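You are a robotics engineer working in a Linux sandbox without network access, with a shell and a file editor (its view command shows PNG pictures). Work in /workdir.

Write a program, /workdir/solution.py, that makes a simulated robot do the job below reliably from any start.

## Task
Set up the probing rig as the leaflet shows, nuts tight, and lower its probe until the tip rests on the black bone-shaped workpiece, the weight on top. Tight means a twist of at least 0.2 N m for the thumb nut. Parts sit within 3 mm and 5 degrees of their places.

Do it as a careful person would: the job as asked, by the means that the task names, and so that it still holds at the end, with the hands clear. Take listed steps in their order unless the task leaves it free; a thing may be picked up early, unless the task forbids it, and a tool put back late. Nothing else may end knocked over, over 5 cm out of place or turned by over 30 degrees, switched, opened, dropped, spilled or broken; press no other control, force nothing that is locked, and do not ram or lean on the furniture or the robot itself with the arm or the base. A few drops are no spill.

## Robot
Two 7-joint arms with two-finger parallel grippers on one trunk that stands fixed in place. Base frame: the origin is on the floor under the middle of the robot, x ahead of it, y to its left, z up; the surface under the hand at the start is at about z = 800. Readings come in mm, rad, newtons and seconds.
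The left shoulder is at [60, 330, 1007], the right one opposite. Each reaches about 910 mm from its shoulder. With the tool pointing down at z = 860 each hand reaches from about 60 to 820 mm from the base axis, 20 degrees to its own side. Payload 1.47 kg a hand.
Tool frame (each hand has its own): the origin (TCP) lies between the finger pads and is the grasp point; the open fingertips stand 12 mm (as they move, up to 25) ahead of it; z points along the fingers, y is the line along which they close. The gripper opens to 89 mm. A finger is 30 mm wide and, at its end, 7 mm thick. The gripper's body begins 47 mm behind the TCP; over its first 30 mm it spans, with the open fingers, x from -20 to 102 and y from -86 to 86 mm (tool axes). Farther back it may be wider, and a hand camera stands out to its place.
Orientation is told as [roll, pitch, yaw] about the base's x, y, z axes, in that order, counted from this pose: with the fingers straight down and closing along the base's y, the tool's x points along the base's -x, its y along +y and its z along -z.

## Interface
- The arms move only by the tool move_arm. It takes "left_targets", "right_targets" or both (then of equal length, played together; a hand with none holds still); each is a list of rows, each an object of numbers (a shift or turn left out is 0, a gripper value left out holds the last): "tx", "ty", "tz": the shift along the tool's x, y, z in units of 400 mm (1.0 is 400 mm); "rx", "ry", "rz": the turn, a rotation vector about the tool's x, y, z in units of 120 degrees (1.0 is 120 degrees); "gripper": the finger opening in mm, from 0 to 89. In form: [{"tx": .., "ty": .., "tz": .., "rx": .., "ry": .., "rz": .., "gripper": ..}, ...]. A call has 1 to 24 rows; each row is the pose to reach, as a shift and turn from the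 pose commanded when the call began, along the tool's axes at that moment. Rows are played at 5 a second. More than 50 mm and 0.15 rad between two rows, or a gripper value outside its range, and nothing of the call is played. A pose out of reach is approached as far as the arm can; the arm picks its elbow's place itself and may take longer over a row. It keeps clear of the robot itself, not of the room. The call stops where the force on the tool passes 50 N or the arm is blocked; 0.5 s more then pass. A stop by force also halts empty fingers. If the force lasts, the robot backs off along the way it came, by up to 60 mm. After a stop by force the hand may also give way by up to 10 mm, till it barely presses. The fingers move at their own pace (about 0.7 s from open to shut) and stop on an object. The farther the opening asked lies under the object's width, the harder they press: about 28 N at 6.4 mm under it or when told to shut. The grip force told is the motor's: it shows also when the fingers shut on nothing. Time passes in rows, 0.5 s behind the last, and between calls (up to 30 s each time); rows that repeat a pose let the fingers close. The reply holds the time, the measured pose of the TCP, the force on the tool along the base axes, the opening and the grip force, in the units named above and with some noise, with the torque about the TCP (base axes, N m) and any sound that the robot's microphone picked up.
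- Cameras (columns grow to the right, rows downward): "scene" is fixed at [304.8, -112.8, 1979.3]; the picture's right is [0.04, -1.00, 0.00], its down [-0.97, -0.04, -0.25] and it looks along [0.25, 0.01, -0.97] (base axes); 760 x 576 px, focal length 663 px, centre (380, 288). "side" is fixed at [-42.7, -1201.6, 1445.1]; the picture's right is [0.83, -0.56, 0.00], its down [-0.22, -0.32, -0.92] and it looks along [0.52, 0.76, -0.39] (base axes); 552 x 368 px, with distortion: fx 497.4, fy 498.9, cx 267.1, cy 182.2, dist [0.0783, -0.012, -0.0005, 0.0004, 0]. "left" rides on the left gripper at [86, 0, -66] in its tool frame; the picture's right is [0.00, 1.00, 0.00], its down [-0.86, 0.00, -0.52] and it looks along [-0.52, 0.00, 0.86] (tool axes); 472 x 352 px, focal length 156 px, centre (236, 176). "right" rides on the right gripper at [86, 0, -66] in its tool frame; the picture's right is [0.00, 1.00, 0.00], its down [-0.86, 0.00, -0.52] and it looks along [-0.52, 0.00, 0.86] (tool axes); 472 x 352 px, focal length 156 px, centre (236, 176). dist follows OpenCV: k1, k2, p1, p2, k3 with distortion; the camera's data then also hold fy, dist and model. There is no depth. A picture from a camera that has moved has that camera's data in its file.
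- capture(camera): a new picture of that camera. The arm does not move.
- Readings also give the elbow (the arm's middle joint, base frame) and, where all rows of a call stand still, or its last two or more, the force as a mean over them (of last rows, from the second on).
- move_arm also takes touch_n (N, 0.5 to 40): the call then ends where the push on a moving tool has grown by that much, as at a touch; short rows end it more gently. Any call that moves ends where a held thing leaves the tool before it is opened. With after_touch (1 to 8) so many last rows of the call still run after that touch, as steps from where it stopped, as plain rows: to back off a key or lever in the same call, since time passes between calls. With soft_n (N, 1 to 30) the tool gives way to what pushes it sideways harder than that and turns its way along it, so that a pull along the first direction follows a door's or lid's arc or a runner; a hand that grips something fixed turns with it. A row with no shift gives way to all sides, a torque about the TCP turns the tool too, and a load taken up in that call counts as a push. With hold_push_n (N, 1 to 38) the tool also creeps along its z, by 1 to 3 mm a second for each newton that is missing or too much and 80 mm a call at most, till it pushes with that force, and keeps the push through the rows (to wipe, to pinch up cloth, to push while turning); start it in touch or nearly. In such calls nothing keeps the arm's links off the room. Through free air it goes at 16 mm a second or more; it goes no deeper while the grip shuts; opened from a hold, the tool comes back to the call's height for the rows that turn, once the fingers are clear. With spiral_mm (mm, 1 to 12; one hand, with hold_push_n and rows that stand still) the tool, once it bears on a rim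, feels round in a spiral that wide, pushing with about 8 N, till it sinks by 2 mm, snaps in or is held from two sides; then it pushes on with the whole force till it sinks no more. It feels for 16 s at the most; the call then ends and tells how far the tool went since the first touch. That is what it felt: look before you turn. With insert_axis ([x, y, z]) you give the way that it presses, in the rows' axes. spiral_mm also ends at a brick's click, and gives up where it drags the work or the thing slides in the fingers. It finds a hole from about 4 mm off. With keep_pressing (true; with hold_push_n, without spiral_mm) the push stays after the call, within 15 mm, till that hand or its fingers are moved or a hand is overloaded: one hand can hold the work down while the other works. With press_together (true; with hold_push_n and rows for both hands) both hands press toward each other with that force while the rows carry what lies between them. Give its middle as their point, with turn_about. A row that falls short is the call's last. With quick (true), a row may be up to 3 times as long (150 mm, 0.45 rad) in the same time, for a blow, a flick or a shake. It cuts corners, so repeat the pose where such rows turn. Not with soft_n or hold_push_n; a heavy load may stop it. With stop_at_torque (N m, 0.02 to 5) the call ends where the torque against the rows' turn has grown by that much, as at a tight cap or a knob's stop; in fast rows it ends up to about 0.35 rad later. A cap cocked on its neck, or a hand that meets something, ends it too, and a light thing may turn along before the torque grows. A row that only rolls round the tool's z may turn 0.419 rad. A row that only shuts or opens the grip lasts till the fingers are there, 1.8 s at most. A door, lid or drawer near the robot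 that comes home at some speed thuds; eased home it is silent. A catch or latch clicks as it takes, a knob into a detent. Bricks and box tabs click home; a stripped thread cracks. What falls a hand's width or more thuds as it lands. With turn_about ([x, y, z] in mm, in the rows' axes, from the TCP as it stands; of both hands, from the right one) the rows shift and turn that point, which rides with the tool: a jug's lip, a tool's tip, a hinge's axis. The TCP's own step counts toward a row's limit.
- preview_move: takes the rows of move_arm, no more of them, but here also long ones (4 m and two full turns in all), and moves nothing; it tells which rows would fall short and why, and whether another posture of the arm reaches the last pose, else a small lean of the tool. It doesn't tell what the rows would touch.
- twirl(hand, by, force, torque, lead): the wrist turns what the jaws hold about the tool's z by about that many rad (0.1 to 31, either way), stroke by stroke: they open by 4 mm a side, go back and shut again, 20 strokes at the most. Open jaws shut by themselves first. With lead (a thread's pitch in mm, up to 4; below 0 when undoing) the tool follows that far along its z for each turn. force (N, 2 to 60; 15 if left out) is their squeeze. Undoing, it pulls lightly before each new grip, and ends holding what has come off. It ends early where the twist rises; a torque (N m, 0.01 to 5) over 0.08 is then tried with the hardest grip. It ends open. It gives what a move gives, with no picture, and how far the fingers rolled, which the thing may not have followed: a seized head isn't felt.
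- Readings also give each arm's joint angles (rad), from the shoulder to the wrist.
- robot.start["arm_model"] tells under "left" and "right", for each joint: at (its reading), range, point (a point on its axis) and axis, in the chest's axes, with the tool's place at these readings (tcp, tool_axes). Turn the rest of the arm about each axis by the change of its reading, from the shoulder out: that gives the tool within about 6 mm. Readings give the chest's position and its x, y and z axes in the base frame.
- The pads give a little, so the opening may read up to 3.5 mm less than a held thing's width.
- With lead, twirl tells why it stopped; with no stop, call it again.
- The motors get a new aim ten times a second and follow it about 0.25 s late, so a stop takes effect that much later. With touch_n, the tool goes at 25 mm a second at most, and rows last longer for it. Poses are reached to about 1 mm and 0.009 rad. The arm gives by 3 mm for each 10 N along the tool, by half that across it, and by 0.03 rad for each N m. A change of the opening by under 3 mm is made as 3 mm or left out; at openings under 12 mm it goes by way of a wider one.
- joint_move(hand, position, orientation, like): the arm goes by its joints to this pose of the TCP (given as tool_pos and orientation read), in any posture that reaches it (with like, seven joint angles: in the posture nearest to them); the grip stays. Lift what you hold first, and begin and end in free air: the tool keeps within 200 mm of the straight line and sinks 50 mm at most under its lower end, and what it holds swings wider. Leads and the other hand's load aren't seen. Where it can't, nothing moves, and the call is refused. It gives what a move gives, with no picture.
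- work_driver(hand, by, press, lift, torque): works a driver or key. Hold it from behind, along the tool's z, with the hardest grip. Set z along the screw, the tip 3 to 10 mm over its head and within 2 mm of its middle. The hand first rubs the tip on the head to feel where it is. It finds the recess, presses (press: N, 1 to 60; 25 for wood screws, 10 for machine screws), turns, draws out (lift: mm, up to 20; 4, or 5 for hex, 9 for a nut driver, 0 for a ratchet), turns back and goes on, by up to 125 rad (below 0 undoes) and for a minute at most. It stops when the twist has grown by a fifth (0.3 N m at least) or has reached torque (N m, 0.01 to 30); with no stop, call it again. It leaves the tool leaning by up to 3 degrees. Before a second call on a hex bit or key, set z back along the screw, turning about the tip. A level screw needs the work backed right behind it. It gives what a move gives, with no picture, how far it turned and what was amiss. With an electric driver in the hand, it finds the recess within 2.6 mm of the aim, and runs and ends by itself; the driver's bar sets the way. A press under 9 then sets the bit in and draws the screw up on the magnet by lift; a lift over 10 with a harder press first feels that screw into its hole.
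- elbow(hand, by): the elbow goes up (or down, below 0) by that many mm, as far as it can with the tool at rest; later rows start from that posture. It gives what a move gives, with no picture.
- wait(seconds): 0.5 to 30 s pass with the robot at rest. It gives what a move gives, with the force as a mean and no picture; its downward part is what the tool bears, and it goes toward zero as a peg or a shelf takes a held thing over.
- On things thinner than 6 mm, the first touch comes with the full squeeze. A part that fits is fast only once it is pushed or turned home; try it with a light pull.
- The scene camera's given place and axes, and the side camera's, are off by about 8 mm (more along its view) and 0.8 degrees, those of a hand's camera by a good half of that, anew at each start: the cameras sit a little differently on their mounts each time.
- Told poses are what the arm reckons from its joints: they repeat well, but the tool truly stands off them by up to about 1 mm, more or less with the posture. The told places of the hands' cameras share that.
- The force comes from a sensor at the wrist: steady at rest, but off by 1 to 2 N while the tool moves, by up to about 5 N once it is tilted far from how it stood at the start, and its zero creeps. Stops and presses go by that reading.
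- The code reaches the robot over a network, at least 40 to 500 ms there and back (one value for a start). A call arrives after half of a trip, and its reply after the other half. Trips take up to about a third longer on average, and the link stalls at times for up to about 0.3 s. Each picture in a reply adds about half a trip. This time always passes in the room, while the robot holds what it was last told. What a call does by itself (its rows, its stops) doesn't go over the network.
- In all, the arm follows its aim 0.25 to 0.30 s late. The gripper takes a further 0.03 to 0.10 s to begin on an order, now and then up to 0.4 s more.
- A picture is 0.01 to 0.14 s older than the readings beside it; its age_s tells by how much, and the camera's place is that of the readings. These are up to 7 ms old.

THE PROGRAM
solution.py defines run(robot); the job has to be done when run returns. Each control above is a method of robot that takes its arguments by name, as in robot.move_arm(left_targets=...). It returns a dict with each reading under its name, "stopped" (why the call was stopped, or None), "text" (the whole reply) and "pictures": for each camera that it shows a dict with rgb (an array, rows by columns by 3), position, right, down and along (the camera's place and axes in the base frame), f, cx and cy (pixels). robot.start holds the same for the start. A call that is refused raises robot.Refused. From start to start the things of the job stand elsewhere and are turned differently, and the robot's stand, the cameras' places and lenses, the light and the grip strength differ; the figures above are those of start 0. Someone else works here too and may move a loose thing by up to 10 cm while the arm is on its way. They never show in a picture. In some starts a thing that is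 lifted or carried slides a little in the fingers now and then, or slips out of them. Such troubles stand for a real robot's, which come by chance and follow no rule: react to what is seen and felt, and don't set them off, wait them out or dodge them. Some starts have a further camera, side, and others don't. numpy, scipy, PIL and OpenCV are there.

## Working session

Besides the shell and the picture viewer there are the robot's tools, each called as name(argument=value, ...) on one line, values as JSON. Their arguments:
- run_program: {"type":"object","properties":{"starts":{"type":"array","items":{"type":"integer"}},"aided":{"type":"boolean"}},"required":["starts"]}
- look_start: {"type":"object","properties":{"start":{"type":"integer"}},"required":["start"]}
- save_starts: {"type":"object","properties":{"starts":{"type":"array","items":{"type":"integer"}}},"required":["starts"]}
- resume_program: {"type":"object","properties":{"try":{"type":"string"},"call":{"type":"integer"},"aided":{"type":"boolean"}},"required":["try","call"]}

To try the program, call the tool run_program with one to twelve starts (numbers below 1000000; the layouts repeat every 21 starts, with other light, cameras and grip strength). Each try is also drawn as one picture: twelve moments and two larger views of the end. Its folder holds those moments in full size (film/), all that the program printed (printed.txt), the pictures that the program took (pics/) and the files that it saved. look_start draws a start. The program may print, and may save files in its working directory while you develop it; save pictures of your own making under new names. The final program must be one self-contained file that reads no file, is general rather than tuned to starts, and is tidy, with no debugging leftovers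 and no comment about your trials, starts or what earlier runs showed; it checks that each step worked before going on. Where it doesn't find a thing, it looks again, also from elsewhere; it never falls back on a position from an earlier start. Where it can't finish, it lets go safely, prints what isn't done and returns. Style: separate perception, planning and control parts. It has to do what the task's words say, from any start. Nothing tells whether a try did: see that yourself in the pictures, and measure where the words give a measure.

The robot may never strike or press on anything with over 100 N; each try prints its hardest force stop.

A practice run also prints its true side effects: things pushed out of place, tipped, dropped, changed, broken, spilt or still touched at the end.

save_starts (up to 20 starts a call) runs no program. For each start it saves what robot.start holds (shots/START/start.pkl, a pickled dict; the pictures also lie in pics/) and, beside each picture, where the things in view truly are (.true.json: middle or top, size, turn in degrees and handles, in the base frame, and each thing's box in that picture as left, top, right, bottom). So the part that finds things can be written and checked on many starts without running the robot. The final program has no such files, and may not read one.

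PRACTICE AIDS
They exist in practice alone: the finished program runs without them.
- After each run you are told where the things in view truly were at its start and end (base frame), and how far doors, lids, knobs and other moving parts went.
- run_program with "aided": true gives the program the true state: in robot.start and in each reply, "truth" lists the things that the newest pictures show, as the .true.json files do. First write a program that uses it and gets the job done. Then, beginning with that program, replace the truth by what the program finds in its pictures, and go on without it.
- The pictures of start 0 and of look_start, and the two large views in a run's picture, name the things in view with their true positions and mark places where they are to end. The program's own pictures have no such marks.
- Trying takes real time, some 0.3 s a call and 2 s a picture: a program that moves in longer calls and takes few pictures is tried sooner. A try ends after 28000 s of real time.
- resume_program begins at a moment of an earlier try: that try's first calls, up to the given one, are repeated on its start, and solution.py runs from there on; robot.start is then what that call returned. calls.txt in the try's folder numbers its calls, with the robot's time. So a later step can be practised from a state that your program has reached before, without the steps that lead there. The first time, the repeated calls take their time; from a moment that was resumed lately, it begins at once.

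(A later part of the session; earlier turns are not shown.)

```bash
    def unpack(values):
        seats = {hand: pose(values[3 + 6 * k:6 + 6 * k], turn(values[6 + 6 * k:9 + 6 * k]))
                 for k, hand in enumerate(hands)}
        return pose([values[0], values[1], base[2, 3]], about("z", values[2])), seats

    def misfit(values):
        frame, seats = unpack(values)
        rows = [values[3:] / np.tile([4.0] * 3 + [0.008] * 3, len(hands))]
        for (hand, view, found), scale in zip(sightings, whiten):
            expected = view.told @ inverse(view.told @ seats[hand]) @ frame
            shift = apply(expected, BASE_PRINT.anchor) - apply(found.pose, BASE_PRINT.anchor)
            rows.append(scale @ np.r_[shift, turn_vector(expected[:3, :3] @ found.pose[:3, :3].T)])
        return np.concatenate(rows)

    start = np.r_[base[:2, 3], heading(base), np.zeros(6 * len(hands))]
    return unpack(least_squares(misfit, start, loss="soft_l1", f_scale=2.0, x_scale="jac").x)


E
cat > build.py <<'E'
import glob,sys
src=''.join(open(f).read() for f in sorted(glob.glob('/workdir/src/*.py'))).rstrip()+'\n'
open('/workdir/dev/rig.py','w').write(src)
if len(sys.argv)>1:
    if sys.argv[1]!='final': src+='\n\n'+open(sys.argv[1]).read()
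    open('/workdir/solution.py','w').write(src)
E
python3 build.py; cd dev; cat > t1.py <<'E'
import time; t=time.time()
from rig import *
print('import',time.time()-t)
import pickle,json
for s in range(40):
    st=pickle.load(open(f'../shots/{s}/start.pkl','rb')); th=json.load(open(f'../shots/{s}/pics/000_scene.true.json'))['things'][0]
    t=time.time(); v=View(st['pictures']['scene']); t1=time.time()
    B=find_in_scene(BENCH,v,800,np.radians(np.arange(-9,9.1,1.5)),6.); t2=time.time()
    P=find_in_scene(BASE,v,818,np.radians(np.arange(0,180,3.)),6.); t3=time.time()
    print(s,'bench',B[0][:3,3].round(),np.degrees(heading(B[0])).round(1),score(BENCH,np.array(B[:1]),[v]).round(2),'base err',(P[0][:2,3]-th['centre'][:2]).round(),((np.degrees(heading(P[0]))-th['yaw']+90)%180-90).round(1),score(BASE,np.array(P[:3]),[v]).round(2),np.round([t1-t,t2-t1,t3-t2],1))
E
python3 t1.py
```

```text
import 1.3716602325439453
0 bench [675. -48. 803.] 0.4 [0.52] base err [  9. -14.] 0.1 [0.77 0.75 0.48] [0.1 0.4 1.5]
1 bench [559.  67. 807.] 0.2 [0.54] base err [-3.  0.] 0.1 [0.74 0.48 0.44] [0.1 0.6 2.2]
2 bench [659. -58. 816.] 0.3 [0.61] base err [ -0. -26.] 0.2 [0.58 0.51 0.5 ] [0.1 0.5 1.4]
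3 bench [615.  18. 816.] 2.0 [0.45] base err [-8.  4.] 0.5 [0.68 0.44 0.44] [0.1 0.5 1.6]
4 bench [547. 114. 808.] 0.3 [0.57] base err [-15.  -4.] 0.6 [0.76 0.48 0.44] [0.1 0.5 1.7]
5 bench [564.  68. 793.] 0.7 [0.55] base err [1. 5.] -0.3 [0.75 0.43 0.43] [0.1 0.4 1.9]
6 bench [648. -13. 803.] 0.3 [0.55] base err [-16.  22.] -1.3 [0.71 0.46 0.46] [0.1 0.5 2.1]
7 bench [724.  59. 799.] 1.4 [0.48] base err [-2. -7.] -0.8 [0.71 0.69 0.47] [0.1 0.5 1.4]
8 bench [578. -90. 815.] 0.7 [0.64] base err [13. -4.] -0.6 [0.79 0.47 0.45] [0.1 0.5 1.8]
9 bench [652.  78. 798.] -0.3 [0.51] base err [-9. 10.] -0.5 [0.64 0.44 0.43] [0.1 0.5 1.7]
10 bench [620. -45. 803.] 0.6 [0.52] base err [  6. -10.] -0.5 [0.72 0.7  0.47] [0.1 0.4 1.7]
11 bench [574.  25. 801.] 0.4 [0.44] base err [9. 3.] -0.2 [0.53 0.4  0.4 ] [0.1 0.4 1.7]
12 bench [560.   7. 817.] 0.6 [0.57] base err [-8. -4.] -0.2 [0.8  0.45 0.44] [0.1 0.4 1.8]
13 bench [670.  18. 807.] -0.0 [0.54] base err [10.  0.] -0.1 [0.69 0.46 0.45] [0.1 0.5 1.5]
14 bench [656.  84. 812.] 0.4 [0.53] base err [-4. 14.] 0.3 [0.7  0.48 0.43] [0.1 0.5 1.6]
15 bench [656.  30. 815.] 0.6 [0.56] base err [-10.  17.] 0.0 [0.76 0.46 0.44] [0.1 0.4 1.5]
16 bench [661. -37. 820.] 0.3 [0.53] base err [ 2. -4.] 0.5 [0.68 0.47 0.46] [0.1 0.5 1.6]
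17 bench [614.  31. 799.] 0.4 [0.44] base err [ 4. 13.] 0.4 [0.71 0.42 0.39] [0.1 0.6 1.6]
18 bench [570. -44. 802.] 0.3 [0.53] base err [ 3. -8.] -0.9 [0.77 0.46 0.44] [0.1 0.7 2. ]
19 bench [594.  80. 785.] 1.1 [0.57] base err [-22.  17.] -0.4 [0.79 0.44 0.4 ] [0.1 0.5 1.5]
20 bench [686.  12. 806.] 1.5 [0.52] base err [19. -1.] -0.1 [0.77 0.45 0.44] [0.1 0.5 1.4]
21 bench [663. -30. 805.] -0.4 [0.45] base err [-1.  3.] -0.4 [0.77 0.77 0.41] [0.1 0.4 1.2]
22 bench [565.  45. 792.] 1.6 [0.57] base err [ -2. -17.] 0.3 [0.72 0.45 0.43] [0.1 0.4 1.6]
23 bench [655. -45. 807.] 0.9 [0.58] base err [-10.  -9.] 0.7 [0.74 0.48 0.44] [0.1 0.4 1.6]
24 bench [616.  34. 792.] 1.6 [0.56] base err [-5. 21.] 0.5 [0.76 0.44 0.43] [0.1 0.5 1.8]
25 bench [540. 111. 795.] -0.6 [0.55] base err [-22.  -5.] -0.3 [0.79 0.44 0.41] [0.1 0.4 1.5]
26 bench [558.  64. 800.] 0.5 [0.53] base err [-5.  2.] -0.2 [0.71 0.44 0.43] [0.1 0.4 1.9]
27 bench [670. -42. 820.] 0.6 [0.49] base err [ 2. -2.] -0.6 [0.68 0.46 0.44] [0.1 0.5 1.5]
28 bench [724.  68. 797.] -0.1 [0.54] base err [15.  3.] -0.5 [0.76 0.76 0.4 ] [0.1 0.4 1. ]
29 bench [564. -93. 789.] 2.2 [0.53] base err [396. 205.] -21.3 [0.43 0.41 0.41] [0.1 0.4 1.4]
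30 bench [670.  73. 799.] 1.0 [0.49] base err [-4.  6.] -0.1 [0.67 0.46 0.45] [0.1 0.5 1.6]
31 bench [624. -27. 821.] 0.7 [0.55] base err [14.  7.] 0.3 [0.75 0.75 0.46] [0.1 0.4 1.8]
32 bench [570.  10. 809.] -0.4 [0.58] base err [ 4. -2.] -1.2 [0.79 0.49 0.47] [0.1 0.3 1.6]
33 bench [572.  -2. 801.] 0.8 [0.56] base err [  5. -13.] -0.1 [0.8  0.44 0.42] [0.1 0.4 1.9]
34 bench [657.  17. 796.] 0.5 [0.61] base err [-10.   3.] -0.5 [0.75 0.75 0.42] [0.1 0.5 1.4]
35 bench [647.  67. 798.] 1.7 [0.55] base err [-20.   1.] 0.4 [0.7  0.48 0.45] [0.1 0.5 1.7]
36 bench [655.  11. 806.] 0.6 [0.54] base err [336. -64.] -10.2 [0.49 0.46 0.45] [0.1 0.5 1.5]
37 bench [656. -19. 802.] -0.5 [0.64] base err [-6. 16.] -0.6 [0.75 0.47 0.47] [0.1 0.4 1.6]
38 bench [603.  15. 816.] -0.7 [0.45] base err [-11.  -4.] 0.1 [0.59 0.47 0.45] [0.1 0.5 1.8]
39 bench [567. -10. 808.] -1.4 [0.51] base err [302. -43.] -86.8 [0.52 0.51 0.45] [0.1 0.5 1.9]
```

```bash
cd /workdir; ls; wc -l src/*.py dev/*.py; cat src/a_geometry.py src/b_shapes.py
```

```text
build.py
dev
mont.py
pics
runs
shots
solution.py
src
start0
summ.py
  176 src/a_geometry.py
  255 src/b_shapes.py
  285 src/c_perception.py
   40 dev/ba.py
   19 dev/bench.py
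   37 dev/bot.py
   39 dev/kin.py
  714 dev/rig.py
   10 dev/t1.py
   26 dev/vw.py
 1601 total
"""Sets up the probing rig as its leaflet shows.

The file has five parts: geometry, the shapes of things, perception, planning and control, followed by the job
itself. Lengths are in mm, angles in rad, and poses are 4 x 4 matrices in the robot's base frame.
"""

import itertools
import warnings
from dataclasses import dataclass

import cv2
import numpy as np
from scipy.optimize import least_squares
from scipy.spatial.transform import Rotation

# ======================================================================================================================
# Geometry
# ======================================================================================================================

UP = np.array([0.0, 0.0, 1.0])
FINGERS_DOWN = np.diag([-1.0, 1.0, -1.0])


def turn(vector):
    """Rotation matrices for one or many rotation vectors."""
    vector = np.asarray(vector, float)
    return Rotation.from_rotvec(vector.reshape(-1, 3)).as_matrix().reshape(vector.shape[:-1] + (3, 3))


def turn_vector(rotation):
    return Rotation.from_matrix(rotation).as_rotvec()


def about(axis, angle):
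    return turn(np.multiply.outer(angle, np.eye(3)["xyz".index(axis)]))


def pose(position=(0.0, 0.0, 0.0), rotation=np.eye(3)):
    position = np.asarray(position, float)
    result = np.zeros(np.broadcast_shapes(position.shape[:-1], rotation.shape[:-2]) + (4, 4))
    result[..., :3, :3], result[..., :3, 3], result[..., 3, 3] = rotation, position, 1.0
    return result


def inverse(frame):
    back = np.swapaxes(frame[..., :3, :3], -1, -2)
    return pose(-np.einsum("...ij,...j->...i", back, frame[..., :3, 3]), back)


def apply(frame, points):
    """Carries a point, or rows of points, out of one or many frames."""
    points = np.asarray(points, float)
    if points.ndim == 1:
        return frame[..., :3, :3] @ points + frame[..., :3, 3]
    return points @ np.swapaxes(frame[..., :3, :3], -1, -2) + frame[..., None, :3, 3]


def shifted(frame, shift):
    return pose(frame[..., :3, 3] + shift, frame[..., :3, :3])


def raised(frame, height):
    return shifted(frame, np.multiply.outer(height, UP))


def twisted(frame, twist, pivot):
    """The frame after a shift (twist[:3]) and a turn (twist[3:]) about the pivot."""
    spin = turn(twist[..., 3:])
    position = np.einsum("...ij,...j->...i", spin, frame[..., :3, 3] - pivot) + pivot + twist[..., :3]
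    return pose(position, spin @ frame[..., :3, :3])


def between(start, end, fraction):
    spin = turn(np.multiply.outer(fraction, turn_vector(end[:3, :3] @ start[:3, :3].T)))
    return pose(start[:3, 3] + np.multiply.outer(fraction, end[:3, 3] - start[:3, 3]), spin @ start[:3, :3])


def gap(first, second):
    """Distance and angle between two poses."""
    return (np.linalg.norm(first[:3, 3] - second[:3, 3]),
            np.linalg.norm(turn_vector(first[:3, :3] @ second[:3, :3].T)))


def unit(vector):
    return vector / (np.linalg.norm(vector, axis=-1, keepdims=True) + 1e-9)


def tilt(frame):
    return np.arccos(np.clip(frame[..., 2, 2], -1.0, 1.0))


def heading(frame):
    return np.arctan2(frame[..., 1, 0], frame[..., 0, 0])


def swing(source, target):
    """The smallest rotation that takes one unit vector onto another."""
    axis = np.cross(source, target)
    angle = np.arctan2(np.linalg.norm(axis, axis=-1), np.sum(source * target, -1))
    return turn(unit(axis + [1e-7, 0.0, 0.0]) * angle[..., None])


def levelled(frame, pivot=(0.0, 0.0, 0.0)):
    """The frame turned about one of its own points until its z is vertical."""
    rotation = swing(frame[:3, 2], UP) @ frame[:3, :3]
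    return pose(apply(frame, pivot) - rotation @ pivot, rotation)


def tool_rotation(facing, lean=0.0):
    """Fingers down with the camera towards `facing`; a positive lean points them that way and raises the camera."""
    return about("z", facing) @ about("y", -np.asarray(lean)) @ np.diag([1.0, -1.0, -1.0])


def rotation_from_reading(angles):
    return Rotation.from_euler("xyz", angles).as_matrix() @ FINGERS_DOWN


def reading_from_rotation(rotation):
    with warnings.catch_warnings():
        warnings.simplefilter("ignore")
        return Rotation.from_matrix(rotation @ FINGERS_DOWN).as_euler("xyz")


def lattice(*axes):
    return np.stack(np.meshgrid(*axes, indexing="ij"), -1).reshape(-1, len(axes))


def spaced(low, high, step):
    return np.linspace(low, high, int(np.ceil((high - low) / step - 1e-6)) + 1)


def circle(radius, centre=(0.0, 0.0), count=32):
    angles = np.arange(count) * 2 * np.pi / count
    return np.c_[np.cos(angles), np.sin(angles)] * radius + centre


def rectangle(x_low, x_high, y_low, y_high):
    return np.array([[x_low, y_low], [x_high, y_low], [x_high, y_high], [x_low, y_high]], float)


def at_height(points, height):
    return np.c_[points, np.full(len(points), float(height))]


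def prism(outline, low, high):
    return np.vstack([at_height(outline, low), at_height(outline, high)])


def walk(loop, step, least=8):
    """Evenly spaced points on a closed polygon, with their directions and their spacing."""
    closed = np.vstack([loop, loop[:1]])
    along = np.r_[0.0, np.cumsum(np.linalg.norm(np.diff(closed, axis=0), axis=1))]
    count = max(least, int(round(along[-1] / step)))

    def point(distance):
        return np.stack([np.interp(distance % along[-1], along, closed[:, k]) for k in range(2)], -1)

    stations = (np.arange(count) + 0.5) * along[-1] / count
    return point(stations), unit(point(stations + 1.5) - point(stations - 1.5)), along[-1] / count


def blend_outline(strokes, fillet, grow=0.0):
    """Outline of round-ended strokes (start, end, radius) with filleted inner corners, counter-clockwise."""
    scale, half = 5.0, 100.0
    canvas = np.zeros((int(2 * half * scale),) * 2, np.uint8)
    grid = lattice(*[np.arange(len(canvas)) / scale - half] * 2)[:, ::-1]
    for start, end, radius in strokes:
        start, span = np.array(start, float), np.subtract(end, start)
        along = np.clip((grid - start) @ span / max(span @ span, 1e-9), 0.0, 1.0)
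        inside = np.linalg.norm(grid - start - along[:, None] * span, axis=1) <= radius + fillet
        canvas |= inside.reshape(canvas.shape)
    depth = cv2.distanceTransform(canvas, cv2.DIST_L2, cv2.DIST_MASK_PRECISE) / scale
    loops, _ = cv2.findContours(np.uint8(depth > fillet - grow), cv2.RETR_EXTERNAL, cv2.CHAIN_APPROX_NONE)
    return loops[0][::-4, 0] / scale - half


# ======================================================================================================================
# Shapes of the parts, the bench and the hand
# ======================================================================================================================

METAL, DARK, RED, BRASS, BLUE = range(5)


@dataclass
class Marks:
    """What a shape shows to each of N eyes: M edge points with direction and visible length, and K colour spots."""

    points: np.ndarray
    tangents: np.ndarray
    lengths: np.ndarray
    spots: np.ndarray
    spot_weights: np.ndarray
    tones: np.ndarray


class Turned:
    """A body of revolution about z with its foot at the origin: sections (low, high, radius, tone) and a ball."""

    printed = False
    round = True
    ELEVATIONS = np.radians(np.arange(-87.5, 88.0, 5.0))

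    def __init__(self, name, sections, bore=0.0, ball=None, anchor=None):
        self.name, self.sections, self.bore, self.ball = name, sections, bore, ball
        self.solids = [section[:3] for section in sections]
        self.pieces = [prism(circle(radius, count=16), a, b) for low, high, radius in self.solids
                       for a, b in itertools.pairwise(spaced(low, high, 9.0))]
        if ball:
            centre, radius, _ = ball
            self.solids.append((centre - 0.55 * radius, centre + 0.55 * radius, 0.9 * radius))
            self.pieces.append(np.vstack([at_height(circle(radius * np.cos(a), count=12), centre + radius * np.sin(a))
                                          for a in np.radians([-80, -40, 0, 40, 80])]))
        self.skin = np.unique(np.vstack(self.pieces), axis=0)
        self.height = self.skin[:, 2].max()
        self.radius = max(solid[2] for solid in self.solids)
        self.anchor = np.array([0.0, 0.0, anchor or self.height / 2])
        self.size = max(self.height / 2, self.radius)
        views = [self._seen_from(self.anchor + 170.0 * np.array([np.cos(e), 0.0, np.sin(e)]), self.size / 3.5)
                 for e in self.ELEVATIONS]
        self.table = [np.float32([view[k] for view in views]) for k in range(5)]
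        self.tones = views[0][5]

    def marks(self, eyes, fine):
        azimuth = np.arctan2(eyes[:, 1], eyes[:, 0])
        reach = np.hypot(eyes[:, 0], eyes[:, 1])
        if fine:
            *arrays, tones = self._seen_from(np.array([reach[0], 0.0, eyes[0, 2]]), 1.8)
            points, tangents, lengths, spots, weights = (array[None] for array in arrays)
        else:
            elevation = np.arctan2(eyes[:, 2] - self.anchor[2], reach)
            index = np.clip((elevation / np.pi + 0.5) * len(self.ELEVATIONS), 0, len(self.ELEVATIONS) - 1).astype(int)
            points, tangents, lengths, spots, weights = (array[index] for array in self.table)
            tones = self.tones
        spin = np.zeros((len(eyes), 3, 3), np.float32)
        spin[:, 0, 0] = spin[:, 1, 1] = np.cos(azimuth)
        spin[:, 0, 1], spin[:, 1, 0], spin[:, 2, 2] = np.sin(azimuth), -np.sin(azimuth), 1.0
        return Marks(points @ spin, tangents @ spin, lengths, spots @ spin, weights, tones)

    def _seen_from(self, eye, step):
        """Rims, limbs and colour spots as seen from an eye in the x-z plane."""
        edges, spots = [], []

        def add_ring(height, radius, shown=True):
            ring = circle(1.0, count=max(8, 2 * int(np.pi * radius / step)))
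            edges.append((at_height(ring * radius, height), at_height(ring[:, ::-1] * [-1, 1], 0.0),
                          np.full(len(ring), shown * 2 * np.pi * radius / len(ring))))

        for height, radius in sorted({(z, r) for low, high, r, _ in self.sections for z in (low, high)}):
            add_ring(height, radius)
        if self.bore:
            add_ring(self.sections[-1][1], self.bore, eye[2] > self.height)
            add_ring(0.0, self.bore, eye[2] < 0.0)
        for low, high, radius, tone in self.sections:
            count = max(1, int(round((high - low) / step)))
            heights = low + (np.arange(count) + 0.5) * (high - low) / count
            grazing = np.arccos(min(1.0, radius / max(eye[0], 1e-6)))
            for side in (-1.0, 1.0):
                limb = np.tile([radius * np.cos(grazing), side * radius * np.sin(grazing)], (count, 1))
                edges.append((np.c_[limb, heights], np.tile(UP, (count, 1)),
                              np.full(count, (grazing > 0.3) * (high - low) / count)))
            wall = radius * np.array([[0.87, -0.5], [0.87, 0.5]])
            face = circle(0.75 * radius, count=4)
            spots += [(p, tone, radius * (high - low)) for p in at_height(wall, (low + high) / 2)]
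            spots += [(p, tone, radius * radius * 0.8) for p in at_height(face, high if eye[2] > high else low)]
        if self.ball:
            height, radius, tone = self.ball
            sight = unit(eye - height * UP)
            plane = np.array([[0.0, 1.0, 0.0], np.cross(sight, [0.0, 1.0, 0.0])])
            ring = circle(1.0, count=max(8, 2 * int(np.pi * radius / step)))
            edges.append((height * UP + radius * ring @ plane, (ring[:, ::-1] * [-1, 1]) @ plane,
                          np.full(len(ring), 2 * np.pi * radius / len(ring))))
            spots.append((height * UP + radius * sight, tone, np.pi * radius * radius))
        points, tangents, lengths = (np.concatenate(column) for column in zip(*edges))
        places, tones, areas = (np.array(column) for column in zip(*spots))
        return points, tangents, lengths * self._open(points, eye), places, areas * self._open(places, eye), tones

    def _open(self, points, eye):
        """Which points the body itself does not hide from the eye."""
        rays = eye - points
        rise = np.where(np.abs(rays[:, 2]) < 1e-6, 1e-6, rays[:, 2])
        nearest = -np.sum(points[:, :2] * rays[:, :2], 1) / (np.sum(rays[:, :2] ** 2, 1) + 1e-9)
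        hidden = np.zeros(len(points), bool)
        for low, high, radius in self.solids:
            first, last = np.sort([(low + 0.1 - points[:, 2]) / rise, (high - 0.1 - points[:, 2]) / rise], axis=0)
            closest = points[:, :2] + np.clip(nearest, np.maximum(first, 0.0), last)[:, None] * rays[:, :2]
            hidden |= (last > 0.0) & (np.hypot(*closest.T) < radius - 0.1)
        return ~hidden


class Flat:
    """Outlines drawn up along z from the origin, with round holes (centre, radius) through them."""

    round = False

    def __init__(self, name, outlines, height, holes=(), spots=(), tone=METAL, printed=False, coarse_step=8.0):
        self.name, self.height, self.holes, self.printed = name, height, holes, printed
        self.outlines = outlines
        corners = np.vstack(outlines)
        self.anchor = np.r_[(corners.min(0) + corners.max(0)) / 2, height / 2]
        self.size = np.ptp(corners, axis=0).max() / 2
        self.spots = at_height(np.reshape(spots, (-1, 2)), height)
        self.tones = np.full(len(self.spots), tone)
        self.edges = {False: self._edges(coarse_step, False), True: self._edges(2.5, not printed)}
        rim = np.vstack([walk(outline, 2.5)[0] for outline in outlines])
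        self.skin = prism(rim, 0.0, height)
        cuts = spaced(corners[:, 0].min(), corners[:, 0].max(), 8.0)
        self.pieces = [prism(rim[(rim[:, 0] > a - 2.6) & (rim[:, 0] < b + 2.6)], 0.0, height)
                       for a, b in itertools.pairwise(cuts)]

    def _edges(self, step, with_foot):
        """Rows of point, direction, length and whether the edge lies at the foot."""
        loops = [(outline, self.height) for outline in self.outlines]
        loops += [(circle(radius, centre), self.height) for centre, radius in self.holes]
        loops += [(outline, 0.0) for outline in self.outlines if with_foot]
        rows = []
        for loop, height in loops:
            points, tangents, length = walk(loop, step)
            rows.append(np.c_[at_height(points, height), at_height(tangents, 0.0),
                              np.tile([length, height < self.height], (len(points), 1))])
        return np.float32(np.vstack(rows))

    def marks(self, eyes, fine):
        edges = self.edges[fine]
        points, tangents, lengths, at_foot = edges[:, :3], edges[:, 3:6], edges[:, 6], edges[:, 7] > 0
        if fine:
            lengths = lengths * (~at_foot | (np.sum(np.cross(tangents, UP) * unit(eyes[0] - points), 1) > 0.1))
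        return Marks(points[None], tangents[None], lengths * (eyes[:, 2:] > self.height), self.spots[None],
                     np.ones((1, len(self.spots))), self.tones)


BONE_STROKES = [((-40, 0), (-40, 0), 24.0), ((-40, 0), (40, 0), 11.0), ((40, 0), (40, 0), 16.0)]
BOW_SPINE = [(-30.0, 0.0), (-17.4, 10.1), (0.0, 14.9), (17.4, 10.1), (30.0, 0.0)]
BOW_STROKES = [(a, b, 14.5) for a, b in itertools.pairwise(BOW_SPINE)]
BRIDGE_OUTLINE = np.vstack([circle(5.0, corner, 16)[np.arange(4 * k, 4 * k + 5) % 16]
                            for k, corner in enumerate([(112, 12), (-112, 12), (-112, -12), (112, -12)])])

DOWEL = Turned("dowel", [(0, 42, 6.0, METAL)])
ROUND = Turned("round workpiece", [(0, 26, 22.0, DARK)], bore=6.8)
BALL = Turned("datum ball", [(0, 11, 6.0, METAL), (11, 25, 11.0, METAL), (25, 37, 3.5, METAL)], ball=(46, 10.0, METAL))
COLUMN = Turned("column", [(0, 72, 11.0, METAL)], bore=5.0)
NUT = Turned("thumb nut", [(0, 12, 13.0, BRASS)], bore=4.0)
BUSH = Turned("guide bush", [(0, 11, 8.0, RED), (11, 25, 14.0, RED)], bore=6.0)
PROBE = Turned("probe", [(10, 85, 5.0, METAL), (85, 101, 11.0, DARK), (101, 107, 21.0, METAL), (107, 127, 21.0, BLUE),
                         (127, 133, 21.0, METAL), (133, 147, 4.0, METAL)], ball=(3, 3.0, RED), anchor=117)
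WEIGHT = Turned("weight", [(0, 14, 24.0, DARK)], bore=5.0)
BONE = Flat("bone-shaped workpiece", [blend_outline(BONE_STROKES, 16.0)], 26.0, [((-40, 0), 6.8), ((40, 0), 6.8)],
            [(-56, 0), (-40, 16), (-40, -16), (-22, 0), (-8, 0), (8, 0), (24, 0), (40, 11), (40, -11)], DARK)
BOW = Flat("bowed workpiece", [blend_outline(BOW_STROKES, 14.0)], 26.0, [((-30, 0), 6.8), ((30, 0), 6.8)],
           [(-38, -7), (-18, 4), (-18, 18), (0, 8), (0, 22), (18, 4), (18, 18), (38, -7)], DARK)
BRIDGE = Flat("bridge", [BRIDGE_OUTLINE], 12.0, [((-100, 0), 5.0), ((0, 0), 8.5), ((100, 0), 5.0)],
              [(x, y) for x in (-75, -30, 30, 75) for y in (-9, 9)], coarse_step=14.0)

# The base's frame has its origin in the middle of its top face.
BASE_THICKNESS, HOLE_DEPTH, STUD_HEIGHT = 18.0, 12.0, 98.0
BONE_PLACE, BOW_PLACE, ROUND_PLACE, BALL_PLACE = (0.0, 40.0), (-62.0, -52.0), (32.0, -45.0), (98.0, -45.0)
DOWEL_PLACES = [(-40.0, 40.0), (40.0, 40.0), (-92.0, -52.0), (-32.0, -52.0), ROUND_PLACE]
STUD_PLACES = [(-100.0, 40.0), (100.0, 40.0)]
BASE_OUTLINE = rectangle(-125, 125, -85, 85)
BASE = Flat("base", [BASE_OUTLINE], 0.0, spots=lattice([-110, -70, 0, 75, 110], [-70, 0, 75]), tone=DARK)
BASE_PRINT = Flat("base print",
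                  [blend_outline(BONE_STROKES, 16.0, 2.0) + BONE_PLACE, circle(24.0, ROUND_PLACE, 64),
                   blend_outline(BOW_STROKES, 14.0, 2.0) + BOW_PLACE],
                  0.0, [(place, 8.0) for place in DOWEL_PLACES + [BALL_PLACE]], printed=True, coarse_step=6.0)

# The bench's frame has its origin on the table top, midway between the two trays.
TRAY_HEIGHT = 6.0
TRAY_OUTLINES = [rectangle(-105, 105, y - 140, y + 140) for y in (300, -300)]
BOARD_OUTLINE = rectangle(135, 435, -143, 307)
TABLE_OUTLINE = rectangle(-380, 450, -625, 760)
TRAYS = Flat("trays", TRAY_OUTLINES, TRAY_HEIGHT, coarse_step=14.0)
BENCH = Flat("bench", TRAY_OUTLINES + [BOARD_OUTLINE], TRAY_HEIGHT, spots=lattice([160, 200], [-110, 80, 270]),
             tone=DARK, coarse_step=30.0)
BENCH_PLATES = [prism(outline, 0.0, TRAY_HEIGHT) for outline in TRAY_OUTLINES] + [
    prism(BOARD_OUTLINE, 0.0, 15.0), prism(rectangle(-20, 312, 483, 775), 0.0, 18.0)]
TUBE_PLACE, TUBE_HEIGHT = (0.0, -230.0), 46.0
BENCH_POSTS = ([prism(circle(10.0, (-70, y), 16), 6.0, 16.0) for y in range(192, 409, 54)]
               + [prism(circle(10.0, (-5, 330), 16), 6.0, 16.0), prism(circle(9.5, TUBE_PLACE, 16), 6.0, TUBE_HEIGHT)]
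               + [prism(circle(4.5, place, 8), 6.0, 20.0) for place in [(0, -340), (0, -400), (-70, -315)]]
               + [prism(rectangle(53, 97, y - 5, y + 5), 6.0, 16.0) for y in (-235, -365)]
               + [prism(circle(19.0, (x, 513), 12), 18.0, 34.0) for x in (5, 288)]
               + [prism(rectangle(200, 435, -143, 210), 15.0, 95.0)])
LEAFLET = [prism(rectangle(x, x + 8, -590, -158), 0.0, min(300.0, (x - 142) * 1.9)) for x in range(150, 330, 8)]


def finger_reach(opening):
    """How far the fingertips stand ahead of the tool's origin."""
    return np.sqrt(55.0 ** 2 - (opening / 2 - 9.0) ** 2) - 30.0


def finger_boxes(opening):
    """Pads and finger backs as (x, y, z) ranges in the tool's frame."""
    tip, half = finger_reach(opening), opening / 2
    one_side = [((-15, 15), (half, half + 7), (tip - 12, tip)), ((-15, 15), (half, half + 14), (tip - 50, tip - 12))]
    return one_side + [(x, (-y[1], -y[0]), z) for x, y, z in one_side]


def housing_boxes(opening):
    """Finger links, gripper body, connector, camera and wrist as (x, y, z) ranges in the tool's frame."""
    tip, half = finger_reach(opening), opening / 2
    links = [((-14, 14), (half, half + 26), (tip - 62, tip - 42)),
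             ((-10, 10), (half, 56 + 0.37 * opening), (-88, tip - 58))]
    return links + [(x, (-y[1], -y[0]), z) for x, y, z in links] + [
        ((-24, 32), (-54, 54), (-90, -46)), ((-35, 38), (-52, 52), (-160, -90)), ((-60, -25), (-25, 25), (-122, -80)),
        ((72, 114), (-19, 19), (-100, -60)), ((33, 80), (-7, 7), (-130, -88)), ((-42, 42), (-45, 45), (-230, -160))]


def box_skin(boxes, step):
    """Points on the faces of boxes."""
    skins = []
    for box in boxes:
        points = lattice(*[spaced(low, high, step) for low, high in box])
        skins.append(points[np.any((points == np.min(box, 1)) | (points == np.max(box, 1)), axis=1)])
    return np.vstack(skins)


@dataclass(eq=False)
class Part:
    """A part whose pose is known."""

    shape: object
    pose: np.ndarray
    support: float = 1.0

    @property
    def centre(self):
        return apply(self.pose, self.shape.anchor)

    def pieces(self):
        return [apply(self.pose, piece) for piece in self.shape.pieces]
```

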